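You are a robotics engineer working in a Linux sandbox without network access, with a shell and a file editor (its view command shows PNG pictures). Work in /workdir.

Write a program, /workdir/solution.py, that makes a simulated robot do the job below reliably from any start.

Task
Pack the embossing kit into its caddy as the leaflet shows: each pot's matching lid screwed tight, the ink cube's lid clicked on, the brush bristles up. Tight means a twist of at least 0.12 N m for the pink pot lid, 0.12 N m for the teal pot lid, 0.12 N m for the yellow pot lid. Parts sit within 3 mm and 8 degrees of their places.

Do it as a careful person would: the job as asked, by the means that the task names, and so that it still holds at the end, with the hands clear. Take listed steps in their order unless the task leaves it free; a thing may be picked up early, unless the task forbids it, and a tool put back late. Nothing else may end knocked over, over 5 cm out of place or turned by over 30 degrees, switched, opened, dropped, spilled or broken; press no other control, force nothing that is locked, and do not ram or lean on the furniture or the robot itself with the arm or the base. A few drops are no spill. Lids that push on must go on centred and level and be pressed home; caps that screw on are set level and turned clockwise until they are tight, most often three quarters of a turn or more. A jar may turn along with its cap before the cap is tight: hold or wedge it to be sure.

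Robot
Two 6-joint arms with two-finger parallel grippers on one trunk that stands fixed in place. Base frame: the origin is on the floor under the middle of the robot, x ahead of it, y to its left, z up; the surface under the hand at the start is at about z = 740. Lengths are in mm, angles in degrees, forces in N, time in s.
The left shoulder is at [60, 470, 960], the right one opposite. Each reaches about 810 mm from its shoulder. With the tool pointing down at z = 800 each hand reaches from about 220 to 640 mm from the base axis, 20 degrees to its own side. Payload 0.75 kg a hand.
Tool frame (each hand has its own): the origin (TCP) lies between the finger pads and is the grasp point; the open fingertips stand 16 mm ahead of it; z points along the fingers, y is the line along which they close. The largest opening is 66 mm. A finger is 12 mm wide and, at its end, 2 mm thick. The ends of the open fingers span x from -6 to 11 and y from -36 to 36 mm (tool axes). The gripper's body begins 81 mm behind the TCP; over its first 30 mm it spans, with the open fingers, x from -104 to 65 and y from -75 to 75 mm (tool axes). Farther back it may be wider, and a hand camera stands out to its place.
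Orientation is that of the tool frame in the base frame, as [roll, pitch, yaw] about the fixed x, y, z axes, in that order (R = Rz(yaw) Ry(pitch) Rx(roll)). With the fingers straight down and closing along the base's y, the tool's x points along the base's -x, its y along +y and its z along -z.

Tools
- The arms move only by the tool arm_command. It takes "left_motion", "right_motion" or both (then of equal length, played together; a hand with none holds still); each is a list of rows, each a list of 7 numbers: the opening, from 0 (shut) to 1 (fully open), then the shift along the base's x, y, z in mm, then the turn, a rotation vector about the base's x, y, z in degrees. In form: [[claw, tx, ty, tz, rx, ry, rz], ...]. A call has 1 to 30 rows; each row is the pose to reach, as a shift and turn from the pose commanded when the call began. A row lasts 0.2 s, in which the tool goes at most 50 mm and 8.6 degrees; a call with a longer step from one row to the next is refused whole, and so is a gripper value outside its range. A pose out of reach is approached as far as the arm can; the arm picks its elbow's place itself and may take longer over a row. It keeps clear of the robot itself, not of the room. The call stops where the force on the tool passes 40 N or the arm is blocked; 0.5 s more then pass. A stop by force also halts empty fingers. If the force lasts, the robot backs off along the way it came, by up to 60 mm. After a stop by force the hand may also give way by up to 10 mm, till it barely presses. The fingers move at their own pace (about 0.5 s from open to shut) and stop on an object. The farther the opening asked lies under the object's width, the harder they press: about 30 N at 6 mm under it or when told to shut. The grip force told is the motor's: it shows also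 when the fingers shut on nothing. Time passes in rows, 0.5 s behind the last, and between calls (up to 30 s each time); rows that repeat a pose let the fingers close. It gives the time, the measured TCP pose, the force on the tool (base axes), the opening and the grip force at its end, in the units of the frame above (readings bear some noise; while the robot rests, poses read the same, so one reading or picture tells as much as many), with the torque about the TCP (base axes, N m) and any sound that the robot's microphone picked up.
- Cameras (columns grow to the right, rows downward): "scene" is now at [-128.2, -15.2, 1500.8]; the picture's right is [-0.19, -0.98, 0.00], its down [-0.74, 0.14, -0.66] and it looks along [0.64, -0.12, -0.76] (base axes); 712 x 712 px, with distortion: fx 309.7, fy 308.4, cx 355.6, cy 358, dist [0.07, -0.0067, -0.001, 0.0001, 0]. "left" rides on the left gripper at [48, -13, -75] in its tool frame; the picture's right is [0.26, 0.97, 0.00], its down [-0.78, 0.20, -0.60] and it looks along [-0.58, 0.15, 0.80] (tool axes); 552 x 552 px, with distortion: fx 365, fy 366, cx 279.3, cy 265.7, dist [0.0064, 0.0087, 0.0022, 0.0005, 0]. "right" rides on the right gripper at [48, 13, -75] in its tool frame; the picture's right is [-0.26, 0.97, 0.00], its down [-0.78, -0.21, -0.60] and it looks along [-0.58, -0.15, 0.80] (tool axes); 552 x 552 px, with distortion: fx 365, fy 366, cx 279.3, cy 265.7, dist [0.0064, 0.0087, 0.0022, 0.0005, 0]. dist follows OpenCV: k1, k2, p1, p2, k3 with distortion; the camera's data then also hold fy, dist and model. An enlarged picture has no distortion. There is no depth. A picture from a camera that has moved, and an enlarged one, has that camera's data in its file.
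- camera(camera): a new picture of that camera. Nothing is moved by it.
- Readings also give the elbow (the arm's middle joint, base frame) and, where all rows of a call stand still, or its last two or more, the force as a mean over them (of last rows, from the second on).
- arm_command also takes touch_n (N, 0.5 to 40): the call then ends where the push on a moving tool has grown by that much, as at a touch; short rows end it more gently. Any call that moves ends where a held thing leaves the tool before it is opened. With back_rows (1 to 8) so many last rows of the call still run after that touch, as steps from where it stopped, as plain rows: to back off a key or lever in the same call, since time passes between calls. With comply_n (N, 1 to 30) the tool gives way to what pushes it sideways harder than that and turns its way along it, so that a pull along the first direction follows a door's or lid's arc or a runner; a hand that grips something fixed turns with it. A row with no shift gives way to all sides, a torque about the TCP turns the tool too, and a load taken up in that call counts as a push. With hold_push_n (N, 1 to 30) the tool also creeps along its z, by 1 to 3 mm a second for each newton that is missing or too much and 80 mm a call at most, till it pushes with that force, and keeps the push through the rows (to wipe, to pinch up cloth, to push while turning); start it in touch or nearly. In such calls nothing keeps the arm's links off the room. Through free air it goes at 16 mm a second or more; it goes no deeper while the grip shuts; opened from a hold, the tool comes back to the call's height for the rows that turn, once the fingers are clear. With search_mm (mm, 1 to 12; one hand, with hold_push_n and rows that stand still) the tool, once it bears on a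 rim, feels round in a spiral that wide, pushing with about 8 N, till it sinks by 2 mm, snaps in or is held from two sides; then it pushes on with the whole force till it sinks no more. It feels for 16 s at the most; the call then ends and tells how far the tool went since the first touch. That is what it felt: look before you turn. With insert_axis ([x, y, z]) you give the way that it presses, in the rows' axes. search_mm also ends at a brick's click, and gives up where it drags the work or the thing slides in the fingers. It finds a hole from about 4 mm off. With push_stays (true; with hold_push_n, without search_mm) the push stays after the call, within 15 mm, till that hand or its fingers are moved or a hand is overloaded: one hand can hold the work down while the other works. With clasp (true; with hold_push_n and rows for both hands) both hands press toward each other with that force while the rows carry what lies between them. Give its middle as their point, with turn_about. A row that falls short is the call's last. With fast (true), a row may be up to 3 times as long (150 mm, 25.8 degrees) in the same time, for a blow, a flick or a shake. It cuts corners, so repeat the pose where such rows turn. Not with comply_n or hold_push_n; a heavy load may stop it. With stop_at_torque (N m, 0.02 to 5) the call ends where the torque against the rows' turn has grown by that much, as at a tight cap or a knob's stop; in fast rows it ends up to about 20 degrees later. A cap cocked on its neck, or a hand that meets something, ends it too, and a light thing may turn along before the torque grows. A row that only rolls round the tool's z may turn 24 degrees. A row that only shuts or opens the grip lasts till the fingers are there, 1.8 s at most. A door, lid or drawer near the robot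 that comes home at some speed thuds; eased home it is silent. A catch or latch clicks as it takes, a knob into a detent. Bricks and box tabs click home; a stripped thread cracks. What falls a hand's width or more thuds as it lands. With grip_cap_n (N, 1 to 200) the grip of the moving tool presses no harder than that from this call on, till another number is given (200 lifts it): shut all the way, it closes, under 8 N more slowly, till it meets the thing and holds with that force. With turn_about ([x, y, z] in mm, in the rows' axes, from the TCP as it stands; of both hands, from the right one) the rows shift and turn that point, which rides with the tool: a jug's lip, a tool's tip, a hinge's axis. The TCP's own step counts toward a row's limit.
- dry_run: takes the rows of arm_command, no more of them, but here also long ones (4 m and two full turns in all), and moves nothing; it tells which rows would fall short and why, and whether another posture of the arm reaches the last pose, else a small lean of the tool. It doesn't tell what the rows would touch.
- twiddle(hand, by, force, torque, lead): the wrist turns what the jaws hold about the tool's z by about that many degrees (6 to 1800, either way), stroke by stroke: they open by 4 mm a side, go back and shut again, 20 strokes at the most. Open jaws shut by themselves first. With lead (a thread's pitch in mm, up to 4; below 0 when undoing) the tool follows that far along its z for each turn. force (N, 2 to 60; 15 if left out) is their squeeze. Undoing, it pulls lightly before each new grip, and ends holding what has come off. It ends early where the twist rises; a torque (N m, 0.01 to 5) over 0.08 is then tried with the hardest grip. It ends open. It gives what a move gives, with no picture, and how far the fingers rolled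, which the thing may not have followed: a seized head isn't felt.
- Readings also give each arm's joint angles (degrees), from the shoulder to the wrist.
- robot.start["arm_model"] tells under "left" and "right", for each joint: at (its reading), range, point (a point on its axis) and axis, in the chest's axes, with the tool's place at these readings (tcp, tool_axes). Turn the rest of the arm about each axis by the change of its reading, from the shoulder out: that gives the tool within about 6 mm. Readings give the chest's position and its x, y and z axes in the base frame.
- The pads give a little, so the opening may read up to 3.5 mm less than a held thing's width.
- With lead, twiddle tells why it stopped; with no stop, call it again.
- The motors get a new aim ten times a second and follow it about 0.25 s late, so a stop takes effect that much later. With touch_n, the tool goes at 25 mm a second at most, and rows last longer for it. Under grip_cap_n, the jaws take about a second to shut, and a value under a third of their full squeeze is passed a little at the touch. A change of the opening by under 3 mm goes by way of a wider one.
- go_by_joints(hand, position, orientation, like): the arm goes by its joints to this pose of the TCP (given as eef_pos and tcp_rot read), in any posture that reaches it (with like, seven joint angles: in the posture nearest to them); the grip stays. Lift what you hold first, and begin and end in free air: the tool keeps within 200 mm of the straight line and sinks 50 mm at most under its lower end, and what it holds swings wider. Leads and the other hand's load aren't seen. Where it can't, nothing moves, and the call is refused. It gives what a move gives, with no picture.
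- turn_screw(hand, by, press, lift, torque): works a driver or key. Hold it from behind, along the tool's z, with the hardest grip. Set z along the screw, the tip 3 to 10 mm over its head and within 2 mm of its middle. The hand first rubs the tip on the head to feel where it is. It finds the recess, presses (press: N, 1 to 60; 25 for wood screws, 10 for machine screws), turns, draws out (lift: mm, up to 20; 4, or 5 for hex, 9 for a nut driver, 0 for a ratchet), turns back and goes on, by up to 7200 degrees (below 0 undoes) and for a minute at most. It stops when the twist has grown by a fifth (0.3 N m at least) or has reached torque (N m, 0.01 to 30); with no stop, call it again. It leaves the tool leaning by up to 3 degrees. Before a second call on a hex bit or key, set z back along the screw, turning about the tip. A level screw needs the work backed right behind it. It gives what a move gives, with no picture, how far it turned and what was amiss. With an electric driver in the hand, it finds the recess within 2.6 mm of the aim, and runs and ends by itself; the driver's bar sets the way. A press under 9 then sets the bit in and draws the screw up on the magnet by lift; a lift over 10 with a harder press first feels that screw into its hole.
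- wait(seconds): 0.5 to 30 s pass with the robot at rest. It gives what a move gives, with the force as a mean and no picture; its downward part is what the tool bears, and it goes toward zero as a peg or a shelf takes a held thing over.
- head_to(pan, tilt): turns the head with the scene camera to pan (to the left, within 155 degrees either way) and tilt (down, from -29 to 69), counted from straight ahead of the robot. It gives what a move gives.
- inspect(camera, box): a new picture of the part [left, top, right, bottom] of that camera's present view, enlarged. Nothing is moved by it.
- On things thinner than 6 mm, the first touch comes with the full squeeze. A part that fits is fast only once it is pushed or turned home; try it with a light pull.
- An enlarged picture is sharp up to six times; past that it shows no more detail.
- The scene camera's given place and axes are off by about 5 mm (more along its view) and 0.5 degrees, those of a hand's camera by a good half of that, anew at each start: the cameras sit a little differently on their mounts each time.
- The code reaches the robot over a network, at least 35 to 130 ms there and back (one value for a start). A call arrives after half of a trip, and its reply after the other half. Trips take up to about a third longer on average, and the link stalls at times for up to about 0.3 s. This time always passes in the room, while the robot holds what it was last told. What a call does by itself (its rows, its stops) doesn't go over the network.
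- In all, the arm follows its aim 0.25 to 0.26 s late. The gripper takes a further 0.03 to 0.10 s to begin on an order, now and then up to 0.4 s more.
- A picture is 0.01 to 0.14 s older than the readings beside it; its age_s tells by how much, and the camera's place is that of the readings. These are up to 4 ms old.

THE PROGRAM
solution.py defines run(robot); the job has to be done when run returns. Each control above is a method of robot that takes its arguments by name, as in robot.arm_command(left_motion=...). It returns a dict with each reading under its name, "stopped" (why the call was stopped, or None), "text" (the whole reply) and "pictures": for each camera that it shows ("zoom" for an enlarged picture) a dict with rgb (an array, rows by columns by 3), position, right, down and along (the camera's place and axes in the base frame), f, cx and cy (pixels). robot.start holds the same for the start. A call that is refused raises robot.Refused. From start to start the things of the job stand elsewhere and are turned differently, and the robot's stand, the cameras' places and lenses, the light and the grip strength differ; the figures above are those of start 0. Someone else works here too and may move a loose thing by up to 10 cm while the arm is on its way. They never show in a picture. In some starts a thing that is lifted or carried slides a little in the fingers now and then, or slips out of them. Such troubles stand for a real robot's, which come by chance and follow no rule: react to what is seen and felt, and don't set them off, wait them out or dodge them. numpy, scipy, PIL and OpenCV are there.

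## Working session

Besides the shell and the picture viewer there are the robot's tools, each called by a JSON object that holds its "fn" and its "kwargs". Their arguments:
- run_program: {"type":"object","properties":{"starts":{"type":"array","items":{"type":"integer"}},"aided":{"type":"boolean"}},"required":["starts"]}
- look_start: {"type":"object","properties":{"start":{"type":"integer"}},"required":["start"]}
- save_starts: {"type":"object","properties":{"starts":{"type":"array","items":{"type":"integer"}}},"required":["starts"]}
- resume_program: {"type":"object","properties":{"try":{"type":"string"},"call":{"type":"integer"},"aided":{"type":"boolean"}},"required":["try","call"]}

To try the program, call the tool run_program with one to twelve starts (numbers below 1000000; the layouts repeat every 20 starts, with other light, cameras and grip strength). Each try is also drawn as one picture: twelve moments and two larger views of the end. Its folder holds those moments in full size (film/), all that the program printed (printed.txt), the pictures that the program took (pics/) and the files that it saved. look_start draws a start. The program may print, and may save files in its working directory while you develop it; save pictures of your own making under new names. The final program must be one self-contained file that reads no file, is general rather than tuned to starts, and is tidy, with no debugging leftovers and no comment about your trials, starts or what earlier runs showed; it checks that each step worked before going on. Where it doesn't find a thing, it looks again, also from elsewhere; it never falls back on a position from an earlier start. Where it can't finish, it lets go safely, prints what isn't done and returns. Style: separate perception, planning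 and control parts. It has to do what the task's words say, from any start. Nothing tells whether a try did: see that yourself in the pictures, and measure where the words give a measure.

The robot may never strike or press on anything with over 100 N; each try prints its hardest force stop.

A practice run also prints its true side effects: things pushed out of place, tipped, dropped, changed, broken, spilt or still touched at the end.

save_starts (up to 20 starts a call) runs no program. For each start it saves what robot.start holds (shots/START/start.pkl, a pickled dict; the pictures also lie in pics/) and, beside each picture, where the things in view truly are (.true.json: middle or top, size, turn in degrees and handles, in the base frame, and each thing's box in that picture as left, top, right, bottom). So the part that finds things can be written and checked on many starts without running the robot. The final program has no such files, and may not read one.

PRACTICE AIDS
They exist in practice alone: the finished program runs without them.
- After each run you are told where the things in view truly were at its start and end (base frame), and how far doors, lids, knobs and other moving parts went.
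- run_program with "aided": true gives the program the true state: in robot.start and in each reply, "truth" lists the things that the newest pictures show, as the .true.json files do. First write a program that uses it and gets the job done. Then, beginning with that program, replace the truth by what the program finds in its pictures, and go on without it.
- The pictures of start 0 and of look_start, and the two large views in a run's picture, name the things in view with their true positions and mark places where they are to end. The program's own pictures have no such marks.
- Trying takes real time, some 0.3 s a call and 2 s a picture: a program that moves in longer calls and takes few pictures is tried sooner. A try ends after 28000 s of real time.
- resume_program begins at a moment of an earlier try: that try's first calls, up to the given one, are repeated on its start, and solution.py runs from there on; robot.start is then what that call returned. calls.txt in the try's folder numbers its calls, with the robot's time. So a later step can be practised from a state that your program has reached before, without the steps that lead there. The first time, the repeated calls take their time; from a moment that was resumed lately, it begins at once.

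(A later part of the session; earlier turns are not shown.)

```bash
cd /workdir && cat src/a_base.py src/b_kin.py src/c_shapes.py
```

```text
"""Pack the embossing kit into its caddy."""
import contextlib
import copy
import itertools
import re
from collections import Counter
from typing import NamedTuple

import numpy as np
import cv2
from scipy.optimize import least_squares
from scipy.spatial.transform import Rotation

X, Y, Z = np.eye(3)
COMPASS = np.array([[np.cos(angle), np.sin(angle)] for angle in np.arange(16) * np.pi / 8])


class Setback(Exception):
    """A step went wrong; the job goes on with a new look at the table."""


def unit(v):
    v = np.asarray(v, float)
    return v / (np.linalg.norm(v, axis=-1, keepdims=True) + 1e-12)


def grid(*ranges):
    return np.array([*itertools.product(*ranges)], float)


def turn(vector):
    """Rotation matrix of a rotation vector in degrees."""
    return cv2.Rodrigues(np.radians(np.asarray(vector, float)))[0]


def turn_of(matrix):
    return Rotation.from_matrix(matrix[:3, :3]).as_rotvec(degrees=True)


def pose(position=(0, 0, 0), rotation=np.eye(3)):
    result = np.eye(4)
    result[:3, :3], result[:3, 3] = rotation, position
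    return result


def inverse(frame):
    return pose(-frame[:3, :3].T @ frame[:3, 3], frame[:3, :3].T)


def apply(frame, points):
    return np.asarray(points, float) @ frame[:3, :3].T + frame[:3, 3]


def nudged(frame, step):
    """The frame shifted by step[:3] and turned about its own origin by step[3:], in outer axes."""
    step = np.r_[step, np.zeros(6 - len(step))]
    return pose(frame[:3, 3] + step[:3], turn(step[3:]) @ frame[:3, :3])


def step_between(start, goal):
    """The step for which nudged(start, step) is the goal."""
    return np.r_[goal[:3, 3] - start[:3, 3], turn_of(goal[:3, :3] @ start[:3, :3].T)]


def about(point, vector):
    """The motion that turns about a point."""
    return pose(point, turn(vector)) @ pose(-point)


def lean(frame):
    """The angle between a frame's z axis and the vertical."""
    return np.degrees(np.arccos(np.clip(frame[2, 2], -1, 1)))


# ---------------------------------------------------------------- kinematics

FLANGE = np.array([[0.0, 0, 1], [0, 1, 0], [-1, 0, 0]])     # tool axes when the arm points straight ahead


class Chain:
    """An arm with a spherical wrist. Angles count the same way round for both arms."""

    def __init__(self, model, chest):
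        points = np.array(model["point"]) + chest
        self.shoulder = points[1]
        upper = points[3] - points[1]
        self.upper = np.linalg.norm(upper)
        self.fore = np.linalg.norm(points[5] - points[3])
        self.hand = np.linalg.norm(np.array(model["tcp"]) + chest - points[5])
        outward = np.cross(model["axis"][1], Z)
        self.crook = np.degrees(np.arctan2(upper @ outward, upper[2])) - model["at"][1]

    def links(self, q):
        """The joints' axes, a point on each, and the tool's pose."""
        rotation, axes = np.eye(3), []
        for axis, angle in zip((Z, Y, Y, X, Y, X), q - np.array([0, 0, 90, 0, 0, 0])):
            axes.append(rotation @ axis)
            rotation = rotation @ turn(axis * angle)
        elbow = self.shoulder + turn(axes[1] * (q[1] + self.crook)) @ Z * self.upper
        wrist = elbow + axes[3] * self.fore
        points = [self.shoulder, self.shoulder, elbow, wrist, wrist, wrist]
        return np.array(axes), np.array(points), pose(wrist + axes[5] * self.hand, rotation @ FLANGE)

    def forward(self, q):
        return self.links(q)[2]

    def solve(self, frame, reserve=0.2):
        """Joint angles for a tool pose, with the elbow up, the wrist bent down and some reach in reserve."""
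        x, y, z = frame[:3, 3] - frame[:3, 2] * self.hand - self.shoulder
        span = np.clip(np.linalg.norm([x, y, z]), 50, self.upper + self.fore - reserve)
        at_shoulder = np.arccos((self.upper ** 2 + span ** 2 - self.fore ** 2) / (2 * self.upper * span))
        at_wrist = np.arccos((self.fore ** 2 + span ** 2 - self.upper ** 2) / (2 * self.fore * span))
        rise = np.arctan2(z, np.hypot(x, y))
        waist, lift, pitch = np.degrees([np.arctan2(y, x), np.pi / 2 - rise - at_shoulder, at_wrist - rise])
        lift -= self.crook
        rest = (turn(Z * waist) @ turn(Y * pitch)).T @ frame[:3, :3] @ FLANGE.T
        wrist = [np.arctan2(rest[1, 0], -rest[2, 0]), np.arccos(np.clip(rest[0, 0], -1, 1)),
                 np.arctan2(rest[0, 1], rest[0, 2])]
        return np.r_[waist, lift, pitch - lift + 90, np.degrees(wrist)]

    def slopes(self, q, point):
        """Shift of a point of the tool and turn of the tool per degree of each joint."""
        axes, points, tool = self.links(q)
        return np.r_[np.radians(np.cross(axes, apply(tool, point) - points)).T, axes.T]


def pose_read(reply, side):
    rotation = Rotation.from_euler("xyz", reply[f"{side}_tcp_rot"], degrees=True)
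    return pose(reply[f"{side}_eef_pos"], rotation.as_matrix())


def pose_of_camera(picture):
    axes = np.array([picture["right"], picture["down"], picture["along"]]).T
    return pose(picture["position"], Rotation.from_matrix(axes).as_matrix())


class ArmModel:
    """Where tool and hand camera truly are at given joint readings."""

    ERROR_SIZES = np.array([1.2, 0.7, 0.7, 3, 3, 4] + [12, 12, 3] + [3] * 3 + [0.4] * 3)

    def __init__(self, start, side):
        self.side = side
        self.chain = Chain(start["arm_model"][side], np.array(start["chest position"]))
        self.mount = inverse(pose_read(start, side)) @ pose_of_camera(start["pictures"][side])
        self.errors = np.zeros(15)      # of the joints' zeros, the shoulder's place and the camera's mount

    def tool(self, q):
        return nudged(self.chain.forward(q + self.errors[:6]), self.errors[6:9])

    def camera(self, q):
        return self.tool(q) @ nudged(self.mount, self.errors[9:])

    def joints(self, tool):
        return self.chain.solve(nudged(tool, -self.errors[6:9]), 4) - self.errors[:6]

    def joints_for_shift(self, q, point, shift, joints, facing=None):
        """Joint angles that shift a point of the tool with some joints only, turning the tool least."""
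        q, weights = q.copy(), np.array([10, 10, 10, 1, 1, 3])
        place = apply(self.tool(q), point) + shift
        facing = self.tool(q) if facing is None else facing
        for _ in range(3):
            miss = np.r_[place - apply(self.tool(q), point), step_between(self.tool(q), facing)[3:]]
            slopes = self.chain.slopes(q + self.errors[:6], point)[:, joints]
            q[joints] += np.linalg.lstsq(slopes * weights[:, None], miss * weights, rcond=None)[0]
        return q


# ---------------------------------------------------------------- perception: what the things look like

TABLE = 740.0
OPENING = 66.0
OTHER, PINK, TEAL, YELLOW, BLACK, WHITE, GREY, BROWN, RED, WOOD, SLATE, UNSEEN = range(12)
POWDERS = {"pink": PINK, "teal": TEAL, "yellow": YELLOW}

# The mix of red, green and blue that rises at an edge of each colour; all zero stands for any change.
ANY_CHANGE, BRIGHTER = np.zeros(3), np.ones(3) / 3
RISING = {PINK: (0.6, -1, 0.4), TEAL: (-1, 0.5, 0.5), YELLOW: (-0.3, 1.3, -1), BLACK: -BRIGHTER,
          WHITE: (0, 0.3, 0.7), BROWN: -BRIGHTER, RED: (0.9, -1.2, 0), WOOD: (1, 0, -1), SLATE: (-1, 0, 1)}

# How a colour that is seen (column) bears out a colour that is expected (row).
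BEARS_OUT = 2 * np.eye(12) - 1
BEARS_OUT[:, UNSEEN] = BEARS_OUT[OTHER] = 0
BEARS_OUT[[BLACK, SLATE], GREY] = 0
BEARS_OUT[np.ix_([PINK, TEAL, YELLOW], [WHITE, GREY, BLACK])] = 0.2, 0.2, 0
BEARS_OUT[WHITE, GREY] = 0.7
BEARS_OUT[GREY, WHITE] = 1
BEARS_OUT[GREY, [SLATE, WOOD]] = BEARS_OUT[BROWN, [BLACK, RED]] = 0
BEARS_OUT[RED, BROWN] = 0.7
BEARS_OUT[YELLOW, WOOD] = BEARS_OUT[PINK, BROWN] = 0


def edge(points, tangents, inward, rising, weight=1.0):
    """Rows of edge samples: place, direction, the way in which a colour mix rises, that mix, and a weight."""
    rows = np.empty((len(points), 13))
    rows[:, :3], rows[:, 3:6], rows[:, 6:9], rows[:, 9:12], rows[:, 12] = points, tangents, inward, rising, weight
    return rows


def spread_over(low, high, spacing):
    count = max(1, round((high - low) / spacing))
    return low + (np.arange(count) + 0.5) / count * (high - low)


class Solid:
    """An upright cylinder (given one width) or box (given two) between two heights."""

    def __init__(self, width, low, high, colour=OTHER, at=(0, 0), top=None, weight=1.0, shaded=False):
        self.round = np.isscalar(width)
        self.half = np.r_[np.broadcast_to(width, 2), high - low] / 2
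        self.centre = np.r_[at, (low + high) / 2]
        self.colour, self.top, self.weight = colour, top or colour, weight
        self.shaded = shaded        # whether a hand's shadow may take its colour away
        self.spacing = max(2.2, self.half[:2].max() / 18)
        self.corners = self.contour()
        following = np.roll(self.corners, -1, 0)
        self.rim, self.tangents = (self.corners + following) / 2, unit(following - self.corners)
        self.outward = np.cross(self.tangents, Z)

    def contour(self):
        if self.round:
            angle = spread_over(0, 2 * np.pi, self.spacing / self.half[0])
            return np.c_[np.cos(angle), np.sin(angle), 0 * angle] * self.half[0]
        corners = np.array([[1, 1, 0], [-1, 1, 0], [-1, -1, 0], [1, -1, 0], [1, 1, 0]]) * self.half
        return np.vstack([np.linspace(a, b, int(np.linalg.norm(b - a) / self.spacing) + 1, endpoint=False)
                          for a, b in zip(corners, corners[1:])])

    def distance(self, points):
        local = np.abs(points - self.centre)
        if self.round:
            local = np.stack([np.hypot(local[..., 0], local[..., 1]), local[..., 2]], -1)
        beyond = local - self.half[-local.shape[-1]:]
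        return np.sqrt(np.sum(np.maximum(beyond, 0) ** 2, -1)) + np.minimum(beyond.max(-1), 0)

    def blocks(self, points, eye, margin=0.0):
        """Which of the points it hides from the eye, when widened by a margin."""
        start, way = points - self.centre, eye - points + 1e-9
        half = self.half + [margin, margin, 0]
        near, far = np.sort([(-half - start) / way, (half - start) / way], 0)
        if self.round:
            a, b, c = (np.sum(u[:, :2] * v[:, :2], 1) for u, v in ((way, way), (start, way), (start, start)))
            root = np.sqrt(np.maximum(b * b - a * (c - half[0] ** 2), 0))
            near[:, :2], far[:, :2] = ((-b - root) / a)[:, None], ((-b + root) / a)[:, None]
        return far.min(1) > np.maximum(near.max(1), 1e-5)

    def side_faces(self, eye):
        return np.sum((eye - self.centre - self.rim) * self.outward, 1) > 0

    def top_edge(self, rising, weight):
        return edge(self.centre + self.rim + Z * self.half, self.tangents, -self.outward, rising, weight)

    def edges(self, eye):
        """Samples along its outline and creases as the eye sees them."""
        faces, rows = self.side_faces(eye), []
        rising = {} if self.shaded and np.linalg.norm(eye) < 130 else RISING
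        side = rising.get(self.colour, ANY_CHANGE)
        for normal, colour in ((Z, self.top), (-Z, self.colour)):
            points = self.centre + self.rim + normal * self.half
            if (eye - points[0]) @ normal > 0:
                rows.append(edge(points, self.tangents, -self.outward, rising.get(colour, ANY_CHANGE), self.weight))
                if self.half[2] < 1:
                    rows[-1][:, 12] *= min(1, 3 * unit(eye - self.centre) @ normal)
                elif colour == self.colour:
                    rows[-1][faces, 9:] = np.r_[ANY_CHANGE, 0.3 * self.weight]
            elif self.half[2] > 1:
                rows.append(edge(points, self.tangents, -normal, side, self.weight)[faces])
        if self.half[2] > 1:
            heights = spread_over(-self.half[2], self.half[2], self.spacing)[:, None] * Z
            rows += [edge(self.centre + corner + heights, Z, -unit(corner), side, self.weight)
                     for corner in self.corners[faces != np.roll(faces, 1)]]
        return np.vstack(rows + [np.empty((0, 13))])

    def skin(self, spacing):
        """Rows of samples of its surface: place, normal and colour."""
        contour = self.corners[:, :2].astype(np.float32)
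        spots = grid(*(spread_over(-half, half, spacing) for half in self.half[:2]))
        inside = [(x, y, 0) for x, y in spots if cv2.pointPolygonTest(contour, (x, y), True) > 0.6]
        rows = [np.r_[point + normal * self.half, normal, colour]
                for normal, colour in ((Z, self.top), (-Z, self.colour)) for point in inside]
        if self.half[2] > spacing / 4:
            rows += [np.r_[self.rim[i] + z * Z, self.outward[i], self.colour]
                     for i in spread_over(0, len(self.rim), spacing / self.spacing).astype(int)
                     for z in spread_over(-self.half[2], self.half[2], spacing)]
        return np.reshape(rows, (-1, 7)) + np.r_[self.centre, np.zeros(4)]

    def cage(self):
        """Points on its two rims and round its middle."""
        return np.vstack([self.centre + self.corners + share * Z * self.half for share in (-1, 0, 1)])


class Flower(Solid):
    """The eight petals printed on the ink cube's lid."""

    def contour(self):
        angle = np.arange(64) * np.pi / 32
        radius = self.half[0] * np.tile([1, 0.96, 0.87, 0.75, 0.62, 0.75, 0.87, 0.96], 8)
        return np.c_[np.cos(angle), np.sin(angle), 0 * angle] * radius[:, None]


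class Thing:
    """A thing on the table: the solids that are seen, those that are touched, and its believed pose."""

    def __init__(self, name, solids, hull=None):
        self.name, self.solids, self.hull = name, solids, hull or solids[:1]
        self.height = max(solid.centre[2] + solid.half[2] for solid in self.hull)
        for solid in {*self.solids, *self.hull}:
            solid.centre[2] -= self.height / 2
        self.colour, self.round, self.breadth = solids[0].top, self.hull[0].round, 2 * self.hull[0].half[0]
        self.cage = np.vstack([solid.cage() for solid in self.hull])
        self.radius = np.linalg.norm(self.cage, axis=1).max()
        self.skins = [solid.skin(1.5 * solids[0].spacing) for solid in solids]
        self.frame = None

    def distance(self, points):
        local = apply(inverse(self.frame), points)
        return np.min([solid.distance(local) for solid in self.hull], 0)

    def blocks(self, points, eye):
        local, eye = apply(inverse(self.frame), points + Z), apply(inverse(self.frame), eye)
        return np.any([solid.blocks(local, eye, 1.5) for solid in self.solids], 0)

    def unhidden(self, groups, eye):
        """Of each solid's samples, those that the thing's other solids leave in view."""
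        for solid, rows in zip(self.solids, groups):
            for other in self.solids:
                if other is not solid:
                    rows = rows[~other.blocks(rows[:, :3], eye)]
            yield rows

    def edges(self, eye):
        rows = np.vstack([*self.unhidden([solid.edges(eye) for solid in self.solids], eye)])
        return rows[rows[:, 12] > 0]

    def skin(self, eye):
        facing = [rows[np.sum((eye - rows[:, :3]) * rows[:, 3:6], 1) > 0] for rows in self.skins]
        return np.vstack([*self.unhidden(facing, eye)])

    def resting(self, spot, attitude):
        return pose(spot - Z * (self.cage @ attitude[2]).min(), attitude)

    def attitudes(self):
        """The ways in which it may be found turned."""
        return [turn(Z * yaw) for yaw in range(0, 180, 10)]

    def fallen_attitudes(self):
        return []


class Leaflet(Thing):
    LEAN = 63

    def __init__(self):
        super().__init__("leaflet", [Solid((297, 420), 0, 1.5, WHITE)])

    def attitudes(self):
        return [turn(Z * yaw) @ turn(-Y * self.LEAN) for yaw in range(-40, 41, 10)]


class Caddy(Thing):
    FLOOR = -4.0
    WELLS = {PINK: (-70, 31), TEAL: (0, 31), YELLOW: (70, 31)}
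    POCKET, BRUSH_HOLE = (-36, -33), (70, -33)

    def __init__(self):
        super().__init__("caddy", [Solid((216, 130), 0, 22, WOOD, weight=0.7),
                                   Solid((56.4, 30.4), 22, 22.5, WHITE, (24, -35.05), weight=0.7)])
        holes = [(41.5, at) for at in self.WELLS.values()]
        holes += [(np.full(2, 41.6), self.POCKET), (14.6, self.BRUSH_HOLE)]
        self.throats = [Solid(width, self.FLOOR, 9.7, at=at) for width, at in holes]
        self.mouths = [Solid(width + 0.8, 10.9, 11, at=at) for width, at in holes]
        self.spots = [Solid(31.6, self.FLOOR, self.FLOOR + 0.6, colour, at) for colour, at in self.WELLS.items()]

    def edges(self, eye):
        rows = [super().edges(eye)]
        rows += [hole.top_edge(-BRIGHTER, 0.4)[~hole.side_faces(eye)] for hole in self.throats]
        rows += [hole.top_edge(-BRIGHTER, 0.4)[hole.side_faces(eye)] for hole in self.mouths]
        for spot, mouth in zip(self.spots, self.mouths):
            ring = spot.top_edge(RISING[spot.colour], 1)
            rows.append(ring[mouth.blocks(ring[:, :3], eye, -2)])
        return np.vstack(rows)

    def attitudes(self):
        return [turn(Z * yaw) for yaw in range(0, 360, 15)]


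class Part(Thing):
    """A part of the kit. It belongs with its foot at a place of the caddy, perhaps on top of another part."""

    def __init__(self, name, solids, hull, place, entry, grip, bite=4.4, pitch=0, under=None):
        super().__init__(name, solids, hull)
        self.place, self.under = np.array(place) + Z * self.height / 2, under
        self.foot = -Z * self.height / 2
        self.entry = entry                      # how far above its place it meets the rim
        self.grip = self.foot + Z * grip        # where it is held
        self.bite = bite                        # how far the fingertips reach past that
        self.pitch = pitch                      # the slant at which it is best held
        self.width = 2 * min(self.hull, key=lambda solid: solid.distance(self.grip)).half[1]
        self.likes = [pose(rotation=turn(Z * yaw)) for yaw in range(0, 360, 15 if self.round else 90)]
        self.fastened = False                   # of a lid: whether it is screwed tight or clicked on
        self.turned = 0                         # of a screw lid: how far it has been turned on its pot,
        self.heights = []                       # and how high it has been seen meanwhile

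    def attitudes(self):
        return [turn(Z * yaw) for yaw in range(0, 1 if self.round else 90, 10)]

    def fallen_attitudes(self):
        tips = [180 * Y, *(np.r_[17 * bearing, 0] for bearing in COMPASS[::2])]
        return ([turn(tip) @ attitude for tip in tips for attitude in self.attitudes()[::2]]
                + [turn(Z * yaw) @ turn(Y * 90) for yaw in range(0, 360, 15)])

    def nearest_like(self, frame, other):
        """Of the poses in which it looks as it does in this one, that which is nearest to another."""
        return max((frame @ like for like in self.likes), key=lambda same: np.sum(same[:3, :3] * other[:3, :3]))


def make_pot(name, colour):
    solids = [Solid(37.3, 3.4, 36, colour, weight=0.5), Solid(32, 33, 44.3, colour, weight=0.4, shaded=True),
              Solid(35.5, 47.6, 47.9, GREY, weight=0.6), Solid(26.1, 47.9, 48, colour, weight=1.5)]
    pot = Part(f"{name} pot", solids, [Solid(40, 0, 38), Solid(36, 38, 48)],
               (*Caddy.WELLS[colour], Caddy.FLOOR), entry=15, grip=25, bite=7.4)
    beside_label = np.abs(pot.skins[0][:, 2]) > 8
    pot.skins[0] = pot.skins[0][beside_label]
    return pot


def make_lid(name, pot):
    return Part(f"{name} lid", [Solid(42.6, 0.7, 11.5, pot.colour)], [Solid(43, 0, 12)],
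                (*Caddy.WELLS[pot.colour], Caddy.FLOOR + 39), entry=9, grip=5.5, under=pot)


def make_cube():
    solids = [Solid((39, 39), 0, 23, BLACK), Solid((36.6, 36.6), 23, 26.3, BLACK, weight=0.2),
              Solid((32.5, 32.5), 26.3, 28.4, WHITE, weight=1.5, shaded=True)]
    return Part("ink cube", solids, solids, (*Caddy.POCKET, Caddy.FLOOR), entry=15, grip=17)


def make_cube_lid(cube):
    solids = [Solid((40.6, 40.6), 0, 12, GREY, top=WHITE), Flower(27.7, 12, 12.1, BLACK)]
    return Part("ink cube lid", solids, None, (*Caddy.POCKET, Caddy.FLOOR + 22), entry=7, grip=5.5, under=cube)


def make_brush():
    solids = [Solid(13.6, 0, 59, BROWN), Solid(14.2, 59, 76, GREY, weight=0.5),
              Solid(16, 76, 94, WOOD, weight=0), Solid(10, 94, 99, WOOD, weight=0)]
    return Part("brush", solids, solids, (*Caddy.BRUSH_HOLE, Caddy.FLOOR), entry=15, grip=68, pitch=30)


FINGERTIP = 15.4


def finger_corners(gap, side, length=35.4):
    """The corners of a finger's wedge in the tool frame: four at the tip, four farther back."""
    tip = np.array([[-1.6, 0, FINGERTIP], [8.4, 0, FINGERTIP], [8.4, 1.2, FINGERTIP], [-1.6, 1.2, FINGERTIP]])
    root = np.array([[-13.8, 3.2, -20], [12, 3.2, -20], [15.7, 15.9, -20], [-13.8, 15.9, -20]])
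    return (np.vstack([tip, tip + (root - tip) * length / 35.4]) + Y * gap / 2) * [1, side, 1]


def finger_edges(gap, eye):
    """Samples along the outlines of both fingers."""
    faces = [(0, 1, 2, 3), (0, 1, 5, 4), (1, 2, 6, 5), (2, 3, 7, 6), (3, 0, 4, 7)]
    rows = []
    for side in (1, -1):
        corners, seen = finger_corners(gap, side), {}
        for face in faces:
            a, b, c, d = corners[list(face)]
            normal, middle = np.cross(c - a, d - b), (a + b + c + d) / 4
            seen[face] = (normal @ (middle - corners.mean(0))) * (normal @ (eye - middle)) > 0
        for one, other in itertools.combinations(faces, 2):
            if set(one) & set(other) and seen[one] != seen[other]:
                a, b = corners[list(set(one) & set(other))]
                shares = spread_over(0.05, 0.95, 1.5 / np.linalg.norm(b - a))[:, None]
                rows.append(edge(a + shares * (b - a), unit(b - a), unit(corners.mean(0) - (a + b) / 2), -BRIGHTER))
    return np.vstack(rows)
```

```bash
cd /workdir && cat src/d_views.py
```

```text
# ---------------------------------------------------------------- perception: fitting things to pictures

BOARD_RGB = np.array([136, 150, 152])
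FOUND = 0.5         # the least quality of a fit that is believed


class View:
    """A picture with its lens, its colours balanced, and the believed pose of its camera."""

    def __init__(self, picture, frame, gain=np.ones(3)):
        self.rgb = cv2.GaussianBlur((picture["rgb"] * gain).astype(np.float32), (0, 0), 0.8)
        self.focal = np.array([picture["f"], picture.get("fy", picture["f"])])
        self.centre = np.array([picture["cx"], picture["cy"]])
        self.dist = picture.get("dist")
        self.frame, self.gain = frame, gain
        self.tones, self.colours = np.log(self.rgb + 30), self.name_colours()

    @property
    def eye(self):
        return self.frame[:3, 3]

    def name_colours(self):
        red, green, blue = cv2.split(self.rgb)
        overexposed = red > 248 * self.gain[0]
        red = np.where(overexposed, np.maximum(red, 1.13 * green), red)
        hue, vivid, bright = cv2.split(cv2.cvtColor(cv2.merge([red, green, blue]), cv2.COLOR_RGB2HSV))
        rules = [(bright < 0.5, UNSEEN),
                 ((hue > 280) & (hue < 356) & (vivid > 0.22) & (bright > 50), PINK),
                 ((hue > 160) & (hue < 205) & (vivid > 0.3) & (bright > 28), TEAL),
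                 ((hue > 35) & (hue < 70) & (vivid > np.interp(hue, [35, 42, 50], [0.68, 0.46, 0.3]))
                  & (bright > 50), YELLOW),
                 ((hue < 24) & (vivid > 0.33) & (bright > 115), RED),
                 (((hue > 350) | (hue < 25)) & (vivid > 0.33) & (bright > 30), BROWN),
                 ((bright < 50) | (bright < 90) & (vivid < 0.25), BLACK),
                 ((hue < 55) & (vivid > 0.22), WOOD),
                 ((hue > 120) & (hue < 240) & (vivid > 0.04) & (bright < 185), SLATE),
                 ((vivid < 0.22) & (bright > 170), WHITE),
                 (vivid < 0.22, GREY)]
        return np.select(*zip(*rules), OTHER).astype(np.uint8)

    def pixels(self, points):
        local = apply(inverse(self.frame), points)
        xy = np.clip(local[..., :2] / np.maximum(local[..., 2:], 1.0), -9, 9)
        if self.dist is not None:
            x, y = xy[..., 0], xy[..., 1]
            k1, k2, p1, p2, k3 = self.dist
            r2 = np.minimum(x * x + y * y, 3.0)
            radial = 1 + r2 * (k1 + r2 * (k2 + r2 * k3))
            xy = np.stack([x * radial + 2 * p1 * x * y + p2 * (r2 + 2 * x * x),
                           y * radial + 2 * p2 * x * y + p1 * (r2 + 2 * y * y)], -1)
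        return xy * self.focal + self.centre

    def scale(self, point):
        """Pixels per millimetre at a point."""
        return self.focal[0] / max(apply(inverse(self.frame), point)[2], 30)

    def moved(self, frame, shift, plane):
        """The frame moved in a plane (two columns) so that its picture shifts by so many pixels."""
        slopes = self.pixels(frame[:3, 3] + plane.T) - self.pixels(frame[:3, 3])
        return nudged(frame, plane @ np.linalg.lstsq(slopes.T, shift, rcond=None)[0])

    def tones_at(self, pixels):
        return cv2.remap(self.tones, pixels.astype(np.float32), None, cv2.INTER_LINEAR)

    def rgb_at(self, points):
        """The colours of those of the points that are in view."""
        pixels = self.pixels(points)[None].astype(np.float32)
        return cv2.remap(self.rgb, pixels, None, cv2.INTER_NEAREST)[self.colours_at(pixels) != UNSEEN]

    def colours_at(self, pixels):
        return cv2.remap(self.colours, pixels.astype(np.float32), None, cv2.INTER_NEAREST, borderValue=UNSEEN)

    def placed(self, frame):
        view = copy.copy(self)
        view.frame = frame
        return view

    def without_black(self):
        view = copy.copy(self)
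        view.colours = np.where(self.colours == BLACK, UNSEEN, self.colours).astype(np.uint8)
        return view

    def without(self, clouds, margin=1):
        """The same view with whatever lies within these clouds of points left out."""
        view = copy.copy(self)
        view.colours = self.colours.copy()
        for points in clouds:
            outline = cv2.convexHull(self.pixels(points).astype(np.int32))
            cv2.fillConvexPoly(view.colours, outline, UNSEEN)
            cv2.polylines(view.colours, [outline], True, UNSEEN, int(2 * margin))
        return view


def spread_of(shift, turn_angle):
    """Covariance of a pose from standard deviations along and about the three axes."""
    return np.diag(np.r_[np.broadcast_to(shift, 3), np.broadcast_to(turn_angle, 3)].astype(float) ** 2)


def spread_along(step):
    step = np.r_[step, np.zeros(6 - len(step))]
    return np.outer(step, step)


def fuse(frame, spread, other, other_spread):
    """Two estimates of a pose made into one."""
    trust = spread @ np.linalg.inv(spread + other_spread)
    return nudged(frame, trust @ step_between(frame, other))


def edge_pixels(view, frame, edges):
    """Where the samples fall in the picture, and their inward normals there."""
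    at = view.pixels(apply(frame, edges[:, :3]))
    along = view.pixels(apply(frame, edges[:, :3] + 0.2 * edges[:, 3:6])) - at
    inward = view.pixels(apply(frame, edges[:, :3] + 0.2 * edges[:, 6:9])) - at
    normal = unit(np.c_[-along[:, 1], along[:, 0]])
    return at, normal * np.sign(np.sum(normal * inward, 1))[:, None]


def edge_contrast(view, edges, at, normal, reach):
    """Relative rise of each sample's colour mix across the given pixels (samples x places x 2)."""
    inner, outer = at + reach * normal[:, None], at - reach * normal[:, None]
    change = view.tones_at(inner) - view.tones_at(outer)
    rise = np.maximum(change @ edges[:, 9:12, None].astype(np.float32), 0)[..., 0]
    any_change = ~edges[:, 9:12].any(1)
    rise[any_change] = np.sqrt(change[any_change] ** 2 @ BRIGHTER)
    seen = (view.colours_at(inner) != UNSEEN) & (view.colours_at(outer) != UNSEEN)
    return seen * rise, seen


def shifts_within(radius, stride):
    ticks = np.arange(-int(radius / stride), int(radius / stride) + 1) * stride
    return np.stack(np.meshgrid(ticks, ticks), -1).reshape(-1, 2)


def edge_match(view, frame, edges, shifts, stride):
    """Per shift, how well the picture's edges bear out the samples (-0.25 to 0.75)."""
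    at, normal = edge_pixels(view, frame, edges)
    rise, seen = edge_contrast(view, edges, at[:, None] + shifts, normal, stride * 0.9)
    return edges[:, 12] @ (rise ** 2 / (rise ** 2 + 0.2 ** 2) - 0.25 * seen) / edges[:, 12].sum()


def best_shifted(view, frames, edges, radius):
    """Of some poses, each shifted across the picture, the one whose edges match best."""
    stride = max(2.0, radius / 12)
    shifts = shifts_within(radius, stride)
    scores = np.array([edge_match(view, frame, edges, shifts, stride) for frame in frames])
    which, shift = np.unravel_index(np.argmax(scores), scores.shape)
    return view.moved(frames[which], shifts[shift], view.frame[:3, :2])


def edge_equations(view, frame, edges, width):
    """Per sample: how a step of the pose moves it, how far the picture's edge lies from it, and how sure that is."""
    at, normal = edge_pixels(view, frame, edges)
    offsets = np.linspace(-2.5, 2.5, 21) * width
    rise, seen = edge_contrast(view, edges, at[:, None] + offsets[:, None] * normal[:, None], normal,
                               max(1.0, width / 3))
    pull = rise ** 4 * np.exp(-0.5 * (offsets / width) ** 2)
    miss = pull @ offsets / (pull.sum(1) + 1e-12)
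    peak = pull.max(1) ** 0.5
    visible = seen[:, 6:15].all(1)
    sure = peak / (peak + 0.04 ** 2) * visible / (1 + (miss / (0.7 * width)) ** 4)
    # The edges that weigh most lie on glossy tops, where glare may wipe them out.
    visible &= (sure > 0.5) | (edges[:, 12] <= 1) | (view.colours_at(at[None])[0] != WHITE)
    points = apply(frame, edges[:, :3])
    slopes = np.sum((view.pixels(points[:, None] + 0.1 * np.eye(3)) - at[:, None]) * normal[:, None], 2) / 0.1
    return np.c_[slopes, np.radians(np.cross(points - frame[:3, 3], slopes))], miss, sure, visible


class Fit:
    """A pose fitted to a picture: its covariance and the share of the expected edges that were found."""

    def __init__(self, frame, spread=None, support=0.0):
        self.frame, self.spread, self.support = frame, spread, support
        self.likeness = self.shown = 0.0        # how well the colours agree, and the share that is in view
        self.doubt = self.credit = 0.0          # how far it would float, and how usual its attitude is

    @property
    def quality(self):
        return (self.support + self.likeness) / 2 * min(1.0, 0.5 + self.shown) - self.doubt

    @property
    def merit(self):
        return self.quality + self.credit * (self.quality > FOUND)


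def fit_edges(view, outline, frame, expected, freedom, width):
    """Move an outline onto the picture's edges, searching ever more narrowly."""
    restraint = np.linalg.inv(freedom)
    for width in [*np.geomspace(max(width, 2), 2, 2 + int(np.log2(max(width, 2)))), 2]:
        edges = outline(frame)
        if len(edges) < 12:
            return Fit(frame)
        for _ in range(4):
            slopes, miss, sure, visible = edge_equations(view, frame, edges, width)
            weight = sure * edges[:, 12] / width ** 2
            information = slopes.T @ (slopes * weight[:, None]) + restraint
            push = slopes.T @ (weight * miss) + restraint @ step_between(frame, expected)
            frame = nudged(frame, np.linalg.solve(information, push))
    spread = np.linalg.inv(information) + spread_of(0.2, 0.15)
    return Fit(frame, spread, (sure > 0.5) @ edges[:, 12] / (visible @ edges[:, 12] + 2))


def colour_match(view, thing, frame, skin, shifts):
    """Per shift, how well the picture's colours bear out the thing (-1 to 1), and the share that is in view."""
    points = apply(frame, skin[:, :3])
    weight = np.sum(unit(view.eye - points) * (skin[:, 3:6] @ frame[:3, :3].T), 1) * (skin[:, 6] != OTHER)
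    weight /= weight.sum() + 1e-9
    seen = view.colours_at(view.pixels(points)[:, None] + shifts)
    outline = view.pixels(apply(frame, thing.cage))
    around = outline[np.argmax(outline @ COMPASS.T, 0)] + COMPASS * view.scale(frame[:3, 3]) * (1 + thing.radius / 10)
    around = np.vstack([around, (around + np.roll(around, 1, 0)) / 2])
    spill = np.mean(view.colours_at(around[:, None] + shifts) == thing.colour, 0)
    return weight @ BEARS_OUT[skin[:, 6:].astype(int), seen] - 0.7 * spill, weight @ (seen != UNSEEN)


def in_view(view, frame, rows, others):
    """The rows whose points are not hidden behind other things."""
    way = unit(view.eye - frame[:3, 3])
    reach = np.linalg.norm(rows[:, :3], axis=1).max(initial=0)
    for other in others:
        if np.linalg.norm(np.cross(other.frame[:3, 3] - frame[:3, 3], way)) < reach + other.radius:
            rows = rows[~other.blocks(apply(frame, rows[:, :3]), view.eye)]
    return rows


def fit_thing(view, thing, frame, others, leeway, freedom=spread_of(12, 12), variants=(), width=12):
    """Fit a thing that lies within some millimetres of a pose, or of variants of it, and judge the fit."""
    def outline(at):
        return in_view(view, frame, thing.edges(apply(inverse(at), view.eye)), others)

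    radius, edges = leeway * view.scale(frame[:3, 3]), outline(frame)
    if len(edges) < 12:
        return Fit(frame)
    start = best_shifted(view, [frame, *variants], edges, radius)
    fit = fit_edges(view, outline, start, pose(frame[:3, 3], start[:3, :3]), freedom, min(radius / 2, width))
    whole = thing.skin(apply(inverse(fit.frame), view.eye))
    skin = in_view(view, frame, whole, others)
    if fit.spread is None or len(skin) < 5:
        return Fit(frame)
    match, shown = colour_match(view, thing, fit.frame, skin, np.zeros((1, 2)))
    fit.likeness, fit.shown = match[0] / max(shown[0], 0.1), shown[0] * len(skin) / len(whole)
    fit.spread += spread_along((fit.frame[:3, 3] - view.eye) * 0.4 / thing.breadth) + spread_of(0, 15 / thing.radius)
    return fit


def likely_poses(view, thing, attitudes, spots, cell, count=6):
    """The poses in the cells round some spots at which the picture suits the thing best."""
    found = []
    for spot in spots:
        middle = spot + Z * thing.height / 4
        stride = 0.075 * cell * view.scale(middle)
        shifts = shifts_within(8.5 * stride, stride)
        if np.mean(view.colours_at(view.pixels(middle) + shifts[None]) == thing.colour) < 0.02:
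            continue
        for attitude in attitudes:
            frame = thing.resting(spot, attitude)
            eye = apply(inverse(frame), view.eye)
            skin = thing.skin(eye)
            match = colour_match(view, thing, frame, skin[::1 + len(skin) // 200], shifts)[0]
            if match.max() < -0.5:
                break
            if match.max() > 0:
                near = shifts[match > 0]
                match = match[match > 0] + 2 * edge_match(view, frame, thing.edges(eye), near, stride)
                found.append((match.max(), frame, near[np.argmax(match)]))
    found.sort(key=lambda entry: -entry[0])
    poses = []
    for _, frame, shift in found[:60]:
        frame = view.moved(frame, shift, np.eye(3)[:, :2])
        if all(np.linalg.norm(step_between(frame, other)) > 25 for other in poses):
            poses.append(frame)
    return poses[:count]
```

```bash
cd /workdir && cat src/e_eyes.py src/f_hand.py
```

```text
# ---------------------------------------------------------------- perception: the table and what is on it

class World:
    """What is believed to be where."""

    def __init__(self):
        self.platform = Thing("robot's platform", [Solid((430, 1250), 0, 95)])
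        self.platform.frame = pose([-35, 0, TABLE + 47.5])
        self.board = Thing("board", [Solid((300, 720), 8.9, 9, SLATE)], [Solid((300, 720), 0, 9)])
        self.leaflet, self.caddy = Leaflet(), Caddy()
        basket = [Solid((180, 140), 50, 75, TEAL, weight=0), Solid((292, 224), 0, 50, WHITE)]
        self.basket = Thing("basket", basket, [Solid((300, 230), 0, 50), Solid(140, 50, 115)])
        self.stand = Thing("brush stand", [Solid((48, 48), 0, 22, RED), Solid(8, 22, 50, weight=0)])
        self.pots = [make_pot(name, colour) for name, colour in POWDERS.items()]
        self.lids = [make_lid(name, pot) for name, pot in zip(POWDERS, self.pots)]
        self.cube, self.brush = make_cube(), make_brush()
        self.cube_lid = make_cube_lid(self.cube)
        self.parts = [*self.pots, *self.lids, self.cube, self.cube_lid, self.brush]
        self.things = [self.platform, self.board, self.leaflet, self.basket, self.caddy, self.stand, *self.parts]

    def besides(self, *things):
        return [thing for thing in self.things if thing not in things and thing.frame is not None]

    def distance(self, points, *ignored, table=True):
        """From each point to the table or the nearest thing on it, up to a hand's width."""
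        flat = np.reshape(points, (-1, 3))
        nearest = np.minimum(flat[:, 2] - TABLE * table, 110)
        for thing in self.besides(*ignored):
            near = np.sum((flat - thing.frame[:3, 3]) ** 2, 1) < (thing.radius + nearest) ** 2
            if near.any():
                nearest[near] = np.minimum(nearest[near], thing.distance(flat[near]))
        return nearest.reshape(np.shape(points)[:-1])

    def ground(self, points, thing):
        """The height at which a thing would rest under each point."""
        height = np.full(np.shape(points)[:-1], TABLE)
        bases = [self.board, self.caddy] if thing in self.parts else [self.board] * (thing in (self.caddy, self.stand))
        for base in bases:
            over = np.all(np.abs(apply(inverse(base.frame), points))[..., :2] < base.hull[0].half[:2], -1)
            height[over] = base.frame[2, 3] + base.height / 2
        if thing in self.parts and not thing.under and over.any():
            local = apply(inverse(self.caddy.frame), points) * [1, 1, 0]
            for hole in self.caddy.throats:
                height[hole.distance(local) < 2] = self.caddy.frame[2, 3] + Caddy.FLOOR
        return height

    def move(self, thing, frame):
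        """Give a thing a new pose; the caddy takes along what sits in it."""
        if thing is self.caddy:
            for part in [*filter(self.sits, self.parts)]:
                part.frame = frame @ inverse(thing.frame) @ part.frame
        thing.frame = frame

    def place_of(self, part):
        return self.caddy.frame @ pose(part.place)

    def sockets(self, thing):
        """The poses in which something holds the thing upright."""
        sockets = []
        if thing in self.parts and self.caddy.frame is not None and (not thing.under or self.sits(thing.under)):
            sockets.append(self.place_of(thing))
        if thing is self.brush and self.stand.frame is not None:
            sockets.append(self.stand.frame @ pose(Z * (thing.height / 2 - 6.5)))
        return sockets

    def sits(self, part):
        """Whether a part is at its place, or a lid ready to be fastened there."""
        if part.frame is None or self.caddy.frame is None:
            return False
        off = inverse(part.nearest_like(self.place_of(part), part.frame)) @ part.frame
        angle = lean(off) if part.round else np.linalg.norm(turn_of(off))
        return np.hypot(*off[:2, 3]) < 3 and angle < 6 and abs(off[2, 3]) < (7 if part.under else 3)

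    def covered(self, thing):
        """Whether a thing sits at its place and its lid, which would hide it, is not seen elsewhere."""
        return any(lid.frame is None or np.linalg.norm((lid.frame - self.place_of(lid))[:3, 3]) < 20
                   for lid in self.parts if lid.under is thing and self.sits(thing))

    def settle(self, thing, fit):
        """Correct a fit by the knowledge that the thing stands in a socket or rests on the ground."""
        for socket in self.sockets(thing):
            play = spread_of([1, 1, 3 if thing.under else 1], [2, 2, 50 if thing.round else 2])
            socket = thing.nearest_like(socket, fit.frame)
            miss = step_between(fit.frame, socket)
            if miss @ np.linalg.solve(fit.spread + play, miss) < 20:
                fit.frame, fit.credit = fuse(fit.frame, fit.spread, socket, play), 0.22
                return fit
        sizes, axes = np.linalg.eigh(fit.spread[:3, :3])
        level = levelled(fit.frame, thing.round)
        flat = np.linalg.norm(step_between(fit.frame, level)) < np.clip(180 / thing.radius, 1.5, 6)
        frame = level if flat else fit.frame
        steps = np.arange(-90, 90, 0.25)
        points = apply(frame, thing.cage[::3]) + steps[:, None, None] * axes[:, 2]
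        gaps = np.min(points[..., 2] - self.ground(points, thing), 1)
        costs = np.where((gaps > 4) & (thing is not self.caddy), 16, gaps ** 2) + steps ** 2 / sizes[2]
        best = np.argmin(costs)
        if gaps[best] < 4:
            rest = nudged(frame, steps[best] * axes[:, 2] - gaps[best] * Z)
            fit.frame = fuse(fit.frame, fit.spread, rest, LYING_FLAT if flat else spread_of([50, 50, 2], 50))
        fit.doubt = costs[best] / 150
        fit.credit = 0.12 * self.bears(thing, fit.frame) + 0.06 * fit.frame[2, 2] + 0.04 * flat
        return fit

    def bears(self, thing, frame):
        """Whether a thing in this pose is propped up on all sides."""
        points = apply(frame, thing.cage)
        props = points[self.distance(points, thing) < 2.5] - frame[:3, 3]
        return len(props) > 0 and (props[:, :2] @ COMPASS.T).max(0).min() > 3


LYING_FLAT = spread_of([50, 50, 0.5], [0.2, 0.2, 50])
UPRIGHT = spread_of([50, 50, 0.1], [0.05, 0.05, 20])
STRAY = 170         # how far from the board parts are sought


def levelled(frame, rolls=False):
    """The frame turned to lie flat on its lowest face, or on its side if it rolls."""
    upmost = max([*frame[:3, :3].T, *-frame[:3, :3].T], key=lambda axis: axis[2])
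    if rolls and abs(frame[2, 2]) < 0.7:
        upmost = unit(Z - frame[2, 2] * frame[:3, 2])
    return nudged(frame, np.r_[0, 0, 0, np.degrees(np.cross(upmost, Z))])


def search(world, view, thing, attitudes, beyond=200):
    """Rough poses of a thing that may be anywhere in a view."""
    cell = min(1.5 * thing.radius, 130)
    spots = grid(np.arange(beyond, 850, cell), np.arange(-750, 550, cell), [TABLE])
    if thing in world.parts:
        spots = spots[world.board.distance(spots) < STRAY]
    spots[:, 2] = world.ground(spots, thing)
    known = [apply(other.frame, other.cage) for other in world.besides(thing, world.board, world.caddy)]
    return likely_poses(view.without(known), thing, attitudes, spots, cell)


def best_fit(world, view, thing, guesses, leeway, rival=None):
    """The most credible fit near any of some poses, each tried both freely tilted and lying flat."""
    others, fits = world.besides(thing, world.board), [rival or Fit(None)]
    for guess in guesses:
        free = fit_thing(view, thing, guess, others, leeway)
        flat = fit_thing(view, thing, levelled(guess, thing.round), others, leeway, spread_of(12, [1, 1, 12]),
                         [levelled(free.frame, thing.round)], width=3)
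        fits += [world.settle(thing, fit) for fit in (flat, free) if fit.support]
    return max(fits, key=lambda fit: fit.merit)


def find(world, view, thing):
    """The pose of a thing, where it is expected or else anywhere in the view; None if it isn't seen."""
    fit = best_fit(world, view, thing, [thing.frame] * (thing.frame is not None) + world.sockets(thing), 6)
    fit.credit += 0.05
    for attitudes in (thing.attitudes(), thing.fallen_attitudes()):
        if fit.merit < 0.92:
            fit = best_fit(world, view, thing, search(world, view, thing, attitudes), 3 + thing.radius / 6, fit)
    return fit.frame if fit.quality > FOUND else None


def square_around(view, points, margin=4):
    """The square part of a picture that holds these points."""
    pixels, size = view.pixels(points), len(view.rgb)
    low, high = np.clip([pixels.min(0) - margin, pixels.max(0) + margin], 0, size)
    side = int(np.clip((high - low).max(), size / 6, size))
    left, top = np.clip((low + high - side) / 2, 0, size - side).astype(int).tolist()
    return [left, top, left + side, top + side]


def stitched(tiles):
    """One picture from enlarged parts of the same camera's view."""
    focal = np.mean([tile["f"] for tile in tiles])
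    corners = np.array([(np.array([[0], [len(tile["rgb"])]]) - [tile["cx"], tile["cy"]]) * focal / tile["f"]
                        for tile in tiles])
    centre = -corners[:, 0].min(0)
    width, height = (corners[:, 1].max(0) + centre).astype(int).tolist()
    rgb = np.zeros((height, width, 3), np.uint8)
    for tile, corner in zip(tiles, corners[:, 0]):
        cv2.warpAffine(np.ascontiguousarray(tile["rgb"]), np.c_[np.eye(2) * focal / tile["f"], corner + centre],
                       (width, height), rgb, borderMode=cv2.BORDER_TRANSPARENT)
    return dict(rgb=rgb, f=focal, cx=centre[0], cy=centre[1])


def balance_on_board(view, world):
    """The gains with which a picture shows the board, which covers most of the work area, in its usual colour."""
    board = world.board
    if board.frame is None:
        seen = view.rgb_at(grid(range(300, 600, 10), range(-450, 350, 10), [TABLE]))
    else:
        bare = in_view(view, board.frame, board.skin(Z * 1000), world.besides(board))
        seen = view.rgb_at(apply(board.frame, bare[:, :3]))
    return view.gain * BOARD_RGB / np.median(seen, 0) if len(seen) > 15 else view.gain


class HeadCamera:
    """Finds and follows all things from above, while the arms are out of the way."""

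    def __init__(self, robot, world):
        self.robot, self.world = robot, world
        picture = robot.start["pictures"]["scene"]
        self.given = pose_of_camera(picture)
        self.wide, self.gain = View(picture, self.given), np.ones(3)
        self.bearings = itertools.cycle([(-20, 45), (5, 55), (-8, 50)])

    def turn_aside(self):
        """Turn the head, for another view of the table."""
        pan, tilt = next(self.bearings)
        self.robot.head_to(pan=pan, tilt=tilt)
        picture = self.robot.camera(camera="scene")["pictures"]["scene"]
        correction, self.given = inverse(self.given) @ self.wide.frame, pose_of_camera(picture)
        self.wide = View(picture, self.given @ correction)

    def picture(self, *areas):
        return stitched([self.robot.inspect(camera="scene", box=square_around(self.wide, area))["pictures"]["zoom"]
                         for area in areas])

    def view(self, picture):
        platform = self.world.platform
        return View(picture, self.wide.frame, self.gain).without([apply(platform.frame, platform.cage)])

    def find_large(self, view, thing, beyond=0):
        """Find one of the large things, which the black arms may partly hide, beyond some distance ahead."""
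        world, view = self.world, view.without_black()
        fits = [fit_thing(view, thing, guess, world.besides(thing, world.board), 30, UPRIGHT)
                for guess in search(world, view, thing, thing.attitudes(), beyond)]
        best = max(fits, key=lambda fit: fit.support * fit.shown + 0.2 * fit.likeness, default=Fit(None))
        if best.support > 0.5:
            thing.frame = best.frame

    def look_round(self):
        """Find the large things, in a picture of the whole table."""
        world, picture = self.world, self.picture(grid((300, 850), (-750, 550), (TABLE, 800)))
        for _ in range(2):
            self.gain = balance_on_board(self.view(picture), world)
            self.find_large(self.view(picture), world.board)
        if world.board.frame is None:
            raise Setback("the board is not to be seen")
        self.level(self.look_closely())
        view = self.view(picture)
        for thing in (world.leaflet, world.basket):
            self.find_large(view, thing, beyond=world.board.frame[0, 3] + 150)

    def look_closely(self):
        """A sharp view of the board and the table round it."""
        x, y = self.world.board.frame[:2, 3]
        return self.view(self.picture(*(grid((x - 170, x + 260), (y + at - 175, y + at + 175), [TABLE + 20])
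                                        for at in (-350, 350, 0))))

    def level(self, view):
        """Correct the camera's pose so that it sees the board lie flat on the table."""
        board = self.world.board
        guesses = [nudged(board.frame, depth * unit(board.frame[:3, 3] - view.eye)) for depth in (0, -20, 20)]
        seen = max((fit_thing(view, board, guess, self.world.besides(board), 30, width=24) for guess in guesses),
                   key=lambda fit: fit.support).frame
        camera = nudged(view.frame, step_between(seen, levelled(seen)))
        board.frame = camera @ inverse(view.frame) @ seen
        rise = Z * (TABLE + board.height / 2 - board.frame[2, 3])
        board.frame = nudged(board.frame, rise)
        self.wide.frame = nudged(camera, rise)

    def find_caddy(self, view):
        frame = find(self.world, view.without_black(), self.world.caddy)
        if frame is None:
            raise Setback("the caddy is not to be seen")
        self.world.move(self.world.caddy, frame)

    def survey(self):
        """Bring the poses of the caddy and the parts up to date."""
        world, view = self.world, self.look_closely()
        self.find_caddy(view)
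        things = [world.stand, *world.parts[::-1]]
        for _ in range(2):
            for thing in things:
                if not world.covered(thing):
                    thing.frame = find(world, view, thing)
            things = [thing for thing in things if thing.frame is None]


class HandCamera:
    """Measures the things near a hand, and by the caddy and the fingers where that hand truly is."""

    def __init__(self, robot, world, model):
        self.robot, self.world, self.model = robot, world, model
        self.gains, self.sightings = [], []
        self.view = self.joints = self.gap = None

    @property
    def tool(self):
        return self.model.tool(self.joints)

    def look(self, gap):
        side = self.model.side
        picture = self.robot.camera(camera=side)["pictures"][side]
        self.joints, self.gap = self.model.chain.solve(pose_of_camera(picture) @ inverse(self.model.mount)), gap
        self.view = View(picture, self.model.camera(self.joints), np.median(self.gains or [np.ones(3)], 0))

    def clear_view(self, *clouds):
        """The last view without the fingers and without other clouds of points in the tool frame."""
        fingers = [finger_corners(self.gap, side, 70) for side in (1, -1)]
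        return self.view.without([apply(self.tool, points) for points in (*fingers, *clouds)], 3)

    def measure(self, thing, load, limit):
        """Bring the pose of a thing in the last view up to date, unless it has moved beyond some limit."""
        world, view = self.world, self.clear_view(*([load.cage] if load else []))
        seated = thing in world.parts and world.sits(thing)
        if seated or thing is world.caddy:
            start, others = levelled(thing.frame), world.besides(thing, world.board)
            freedom = spread_of([5, 5, (4 if thing.under else 0.2) if seated else 1], [0.2, 0.2, 2])
            fit = max((fit_thing(view, thing, start, others, leeway, freedom, width=width)
                       for leeway, width in ((8, 4), (8, 10), (25, 10))), key=lambda fit: fit.support)
        else:
            fit = best_fit(world, view, thing, [thing.frame], 25, best_fit(world, view, thing, [thing.frame], 10))
        seen = fit.support > (0.45 if fit.likeness > 0 else 0.65)
        if not seen or np.linalg.norm(step_between(thing.frame, fit.frame)[:3]) > limit:
            raise Setback(f"the {thing.name} is not where it was")
        if seated:
            world.move(world.caddy, nudged(world.caddy.frame, step_between(world.place_of(thing), fit.frame)[:2]))
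        world.move(thing, fit.frame)

    def grasp_on(self, load):
        """The tool's pose in the frame of the part that it holds, as the last view shows it."""
        view, expected = self.clear_view().placed(inverse(self.tool) @ self.view.frame), inverse(load.grasp)
        pivoted = [about(PADS, Y * angle) @ expected for angle in range(-32, 33, 4)]
        sagged = [nudged(expected, -self.tool[2, :3] * depth) for depth in (8, 18)]
        fits = [fit_thing(view, load.part, expected, [], 1, BETWEEN_FINGERS, width=2),
                fit_thing(view, load.part, expected, [], 8, BETWEEN_FINGERS, pivoted, width=4),
                *(fit_thing(view, load.part, start, [], 8, BETWEEN_FINGERS) for start in pivoted[2::3] + sagged)]
        fit = max(fits, key=lambda fit: fit.support - np.sqrt(np.linalg.norm(step_between(expected, fit.frame))) / 20)
        if fit.support < 0.4:
            raise Setback(f"the {load.part.name} is not to be made out in the hand")
        return inverse(fuse(fit.frame, fit.spread, squared_up(fit.frame, load.part), BETWEEN_FINGERS))

    def fit_fingers(self):
        edges = finger_edges(self.gap, apply(inverse(self.tool), self.view.eye))
        guesses = [nudged(self.tool, depth * self.view.frame[:3, 2]) for depth in (0, -4, 4)]
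        return max((fit_edges(self.view, lambda _: edges, best_shifted(self.view, [guess], edges, 42), self.tool,
                              spread_of(5, 0.05), 6) for guess in guesses), key=lambda fit: fit.support)

    def calibrate(self):
        """Improve the arm's model by the fingers and the caddy in the last view; tells whether both were seen."""
        view, caddy, fingers = self.view, self.world.caddy, self.fit_fingers()
        if fingers.support < 0.6:
            return False
        self.learn(fingers.frame, fingers.spread + spread_of(0.2, 20), self.model.tool)
        rolls = [nudged(caddy.frame, np.r_[0, 0, 0, roll * view.frame[:3, 2]]) for roll in (-10, -5, 5, 10)]
        seen = fit_thing(self.clear_view(), caddy, caddy.frame, self.world.besides(caddy, self.world.board), 50,
                         spread_of(40, 10), rolls)
        if seen.support < 0.7:
            return False
        self.learn(seen.frame, seen.spread, lambda _: caddy.frame)
        self.gains.append(balance_on_board(self.clear_view(), self.world))
        return True

    def learn(self, seen, spread, truth):
        """Take in one more sighting of a frame whose true pose is known."""
        weights = np.linalg.inv(np.linalg.cholesky(spread))
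        self.sightings.append((self.joints, inverse(self.view.frame) @ seen, weights, truth))
        self.refit()
        self.view = self.view.placed(self.model.camera(self.joints))

    def refit(self):
        """Fit the model's errors to all sightings."""
        model = self.model

        def misfit(errors):
            model.errors = errors * model.ERROR_SIZES
            return np.r_[errors, self.misses().ravel()]

        misfit(least_squares(misfit, model.errors / model.ERROR_SIZES, loss="soft_l1", f_scale=3, max_nfev=40).x)

    def drop_outliers(self):
        """Forget the sightings that disagree with the rest; tells their number."""
        agree = [np.abs(miss).max() < 6 for miss in self.misses()]
        self.sightings = [*itertools.compress(self.sightings, agree)]
        self.refit()
        return agree.count(False)

    def misses(self):
        """How far each sighting is from what the model makes of it, in standard deviations."""
        return np.array([weights @ step_between(self.model.camera(q) @ seen, truth(q))
                         for q, seen, weights, truth in self.sightings])


PADS = np.array([3.4, 0, 10])
BETWEEN_FINGERS = spread_of([6, 0.5, 6], [1, 12, 1])


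def squared_up(frame, part):
    """The pose in the tool frame that a part takes when the fingers close on it."""
    across = max([*frame[:3, :2].T, *-frame[:3, :2].T], key=lambda axis: axis[1])
    if part.round:
        across = unit(Y - frame[1, 2] * frame[:3, 2])
    return nudged(frame, np.r_[-frame[1, 3] * Y, np.degrees(np.cross(across, Y))])
```

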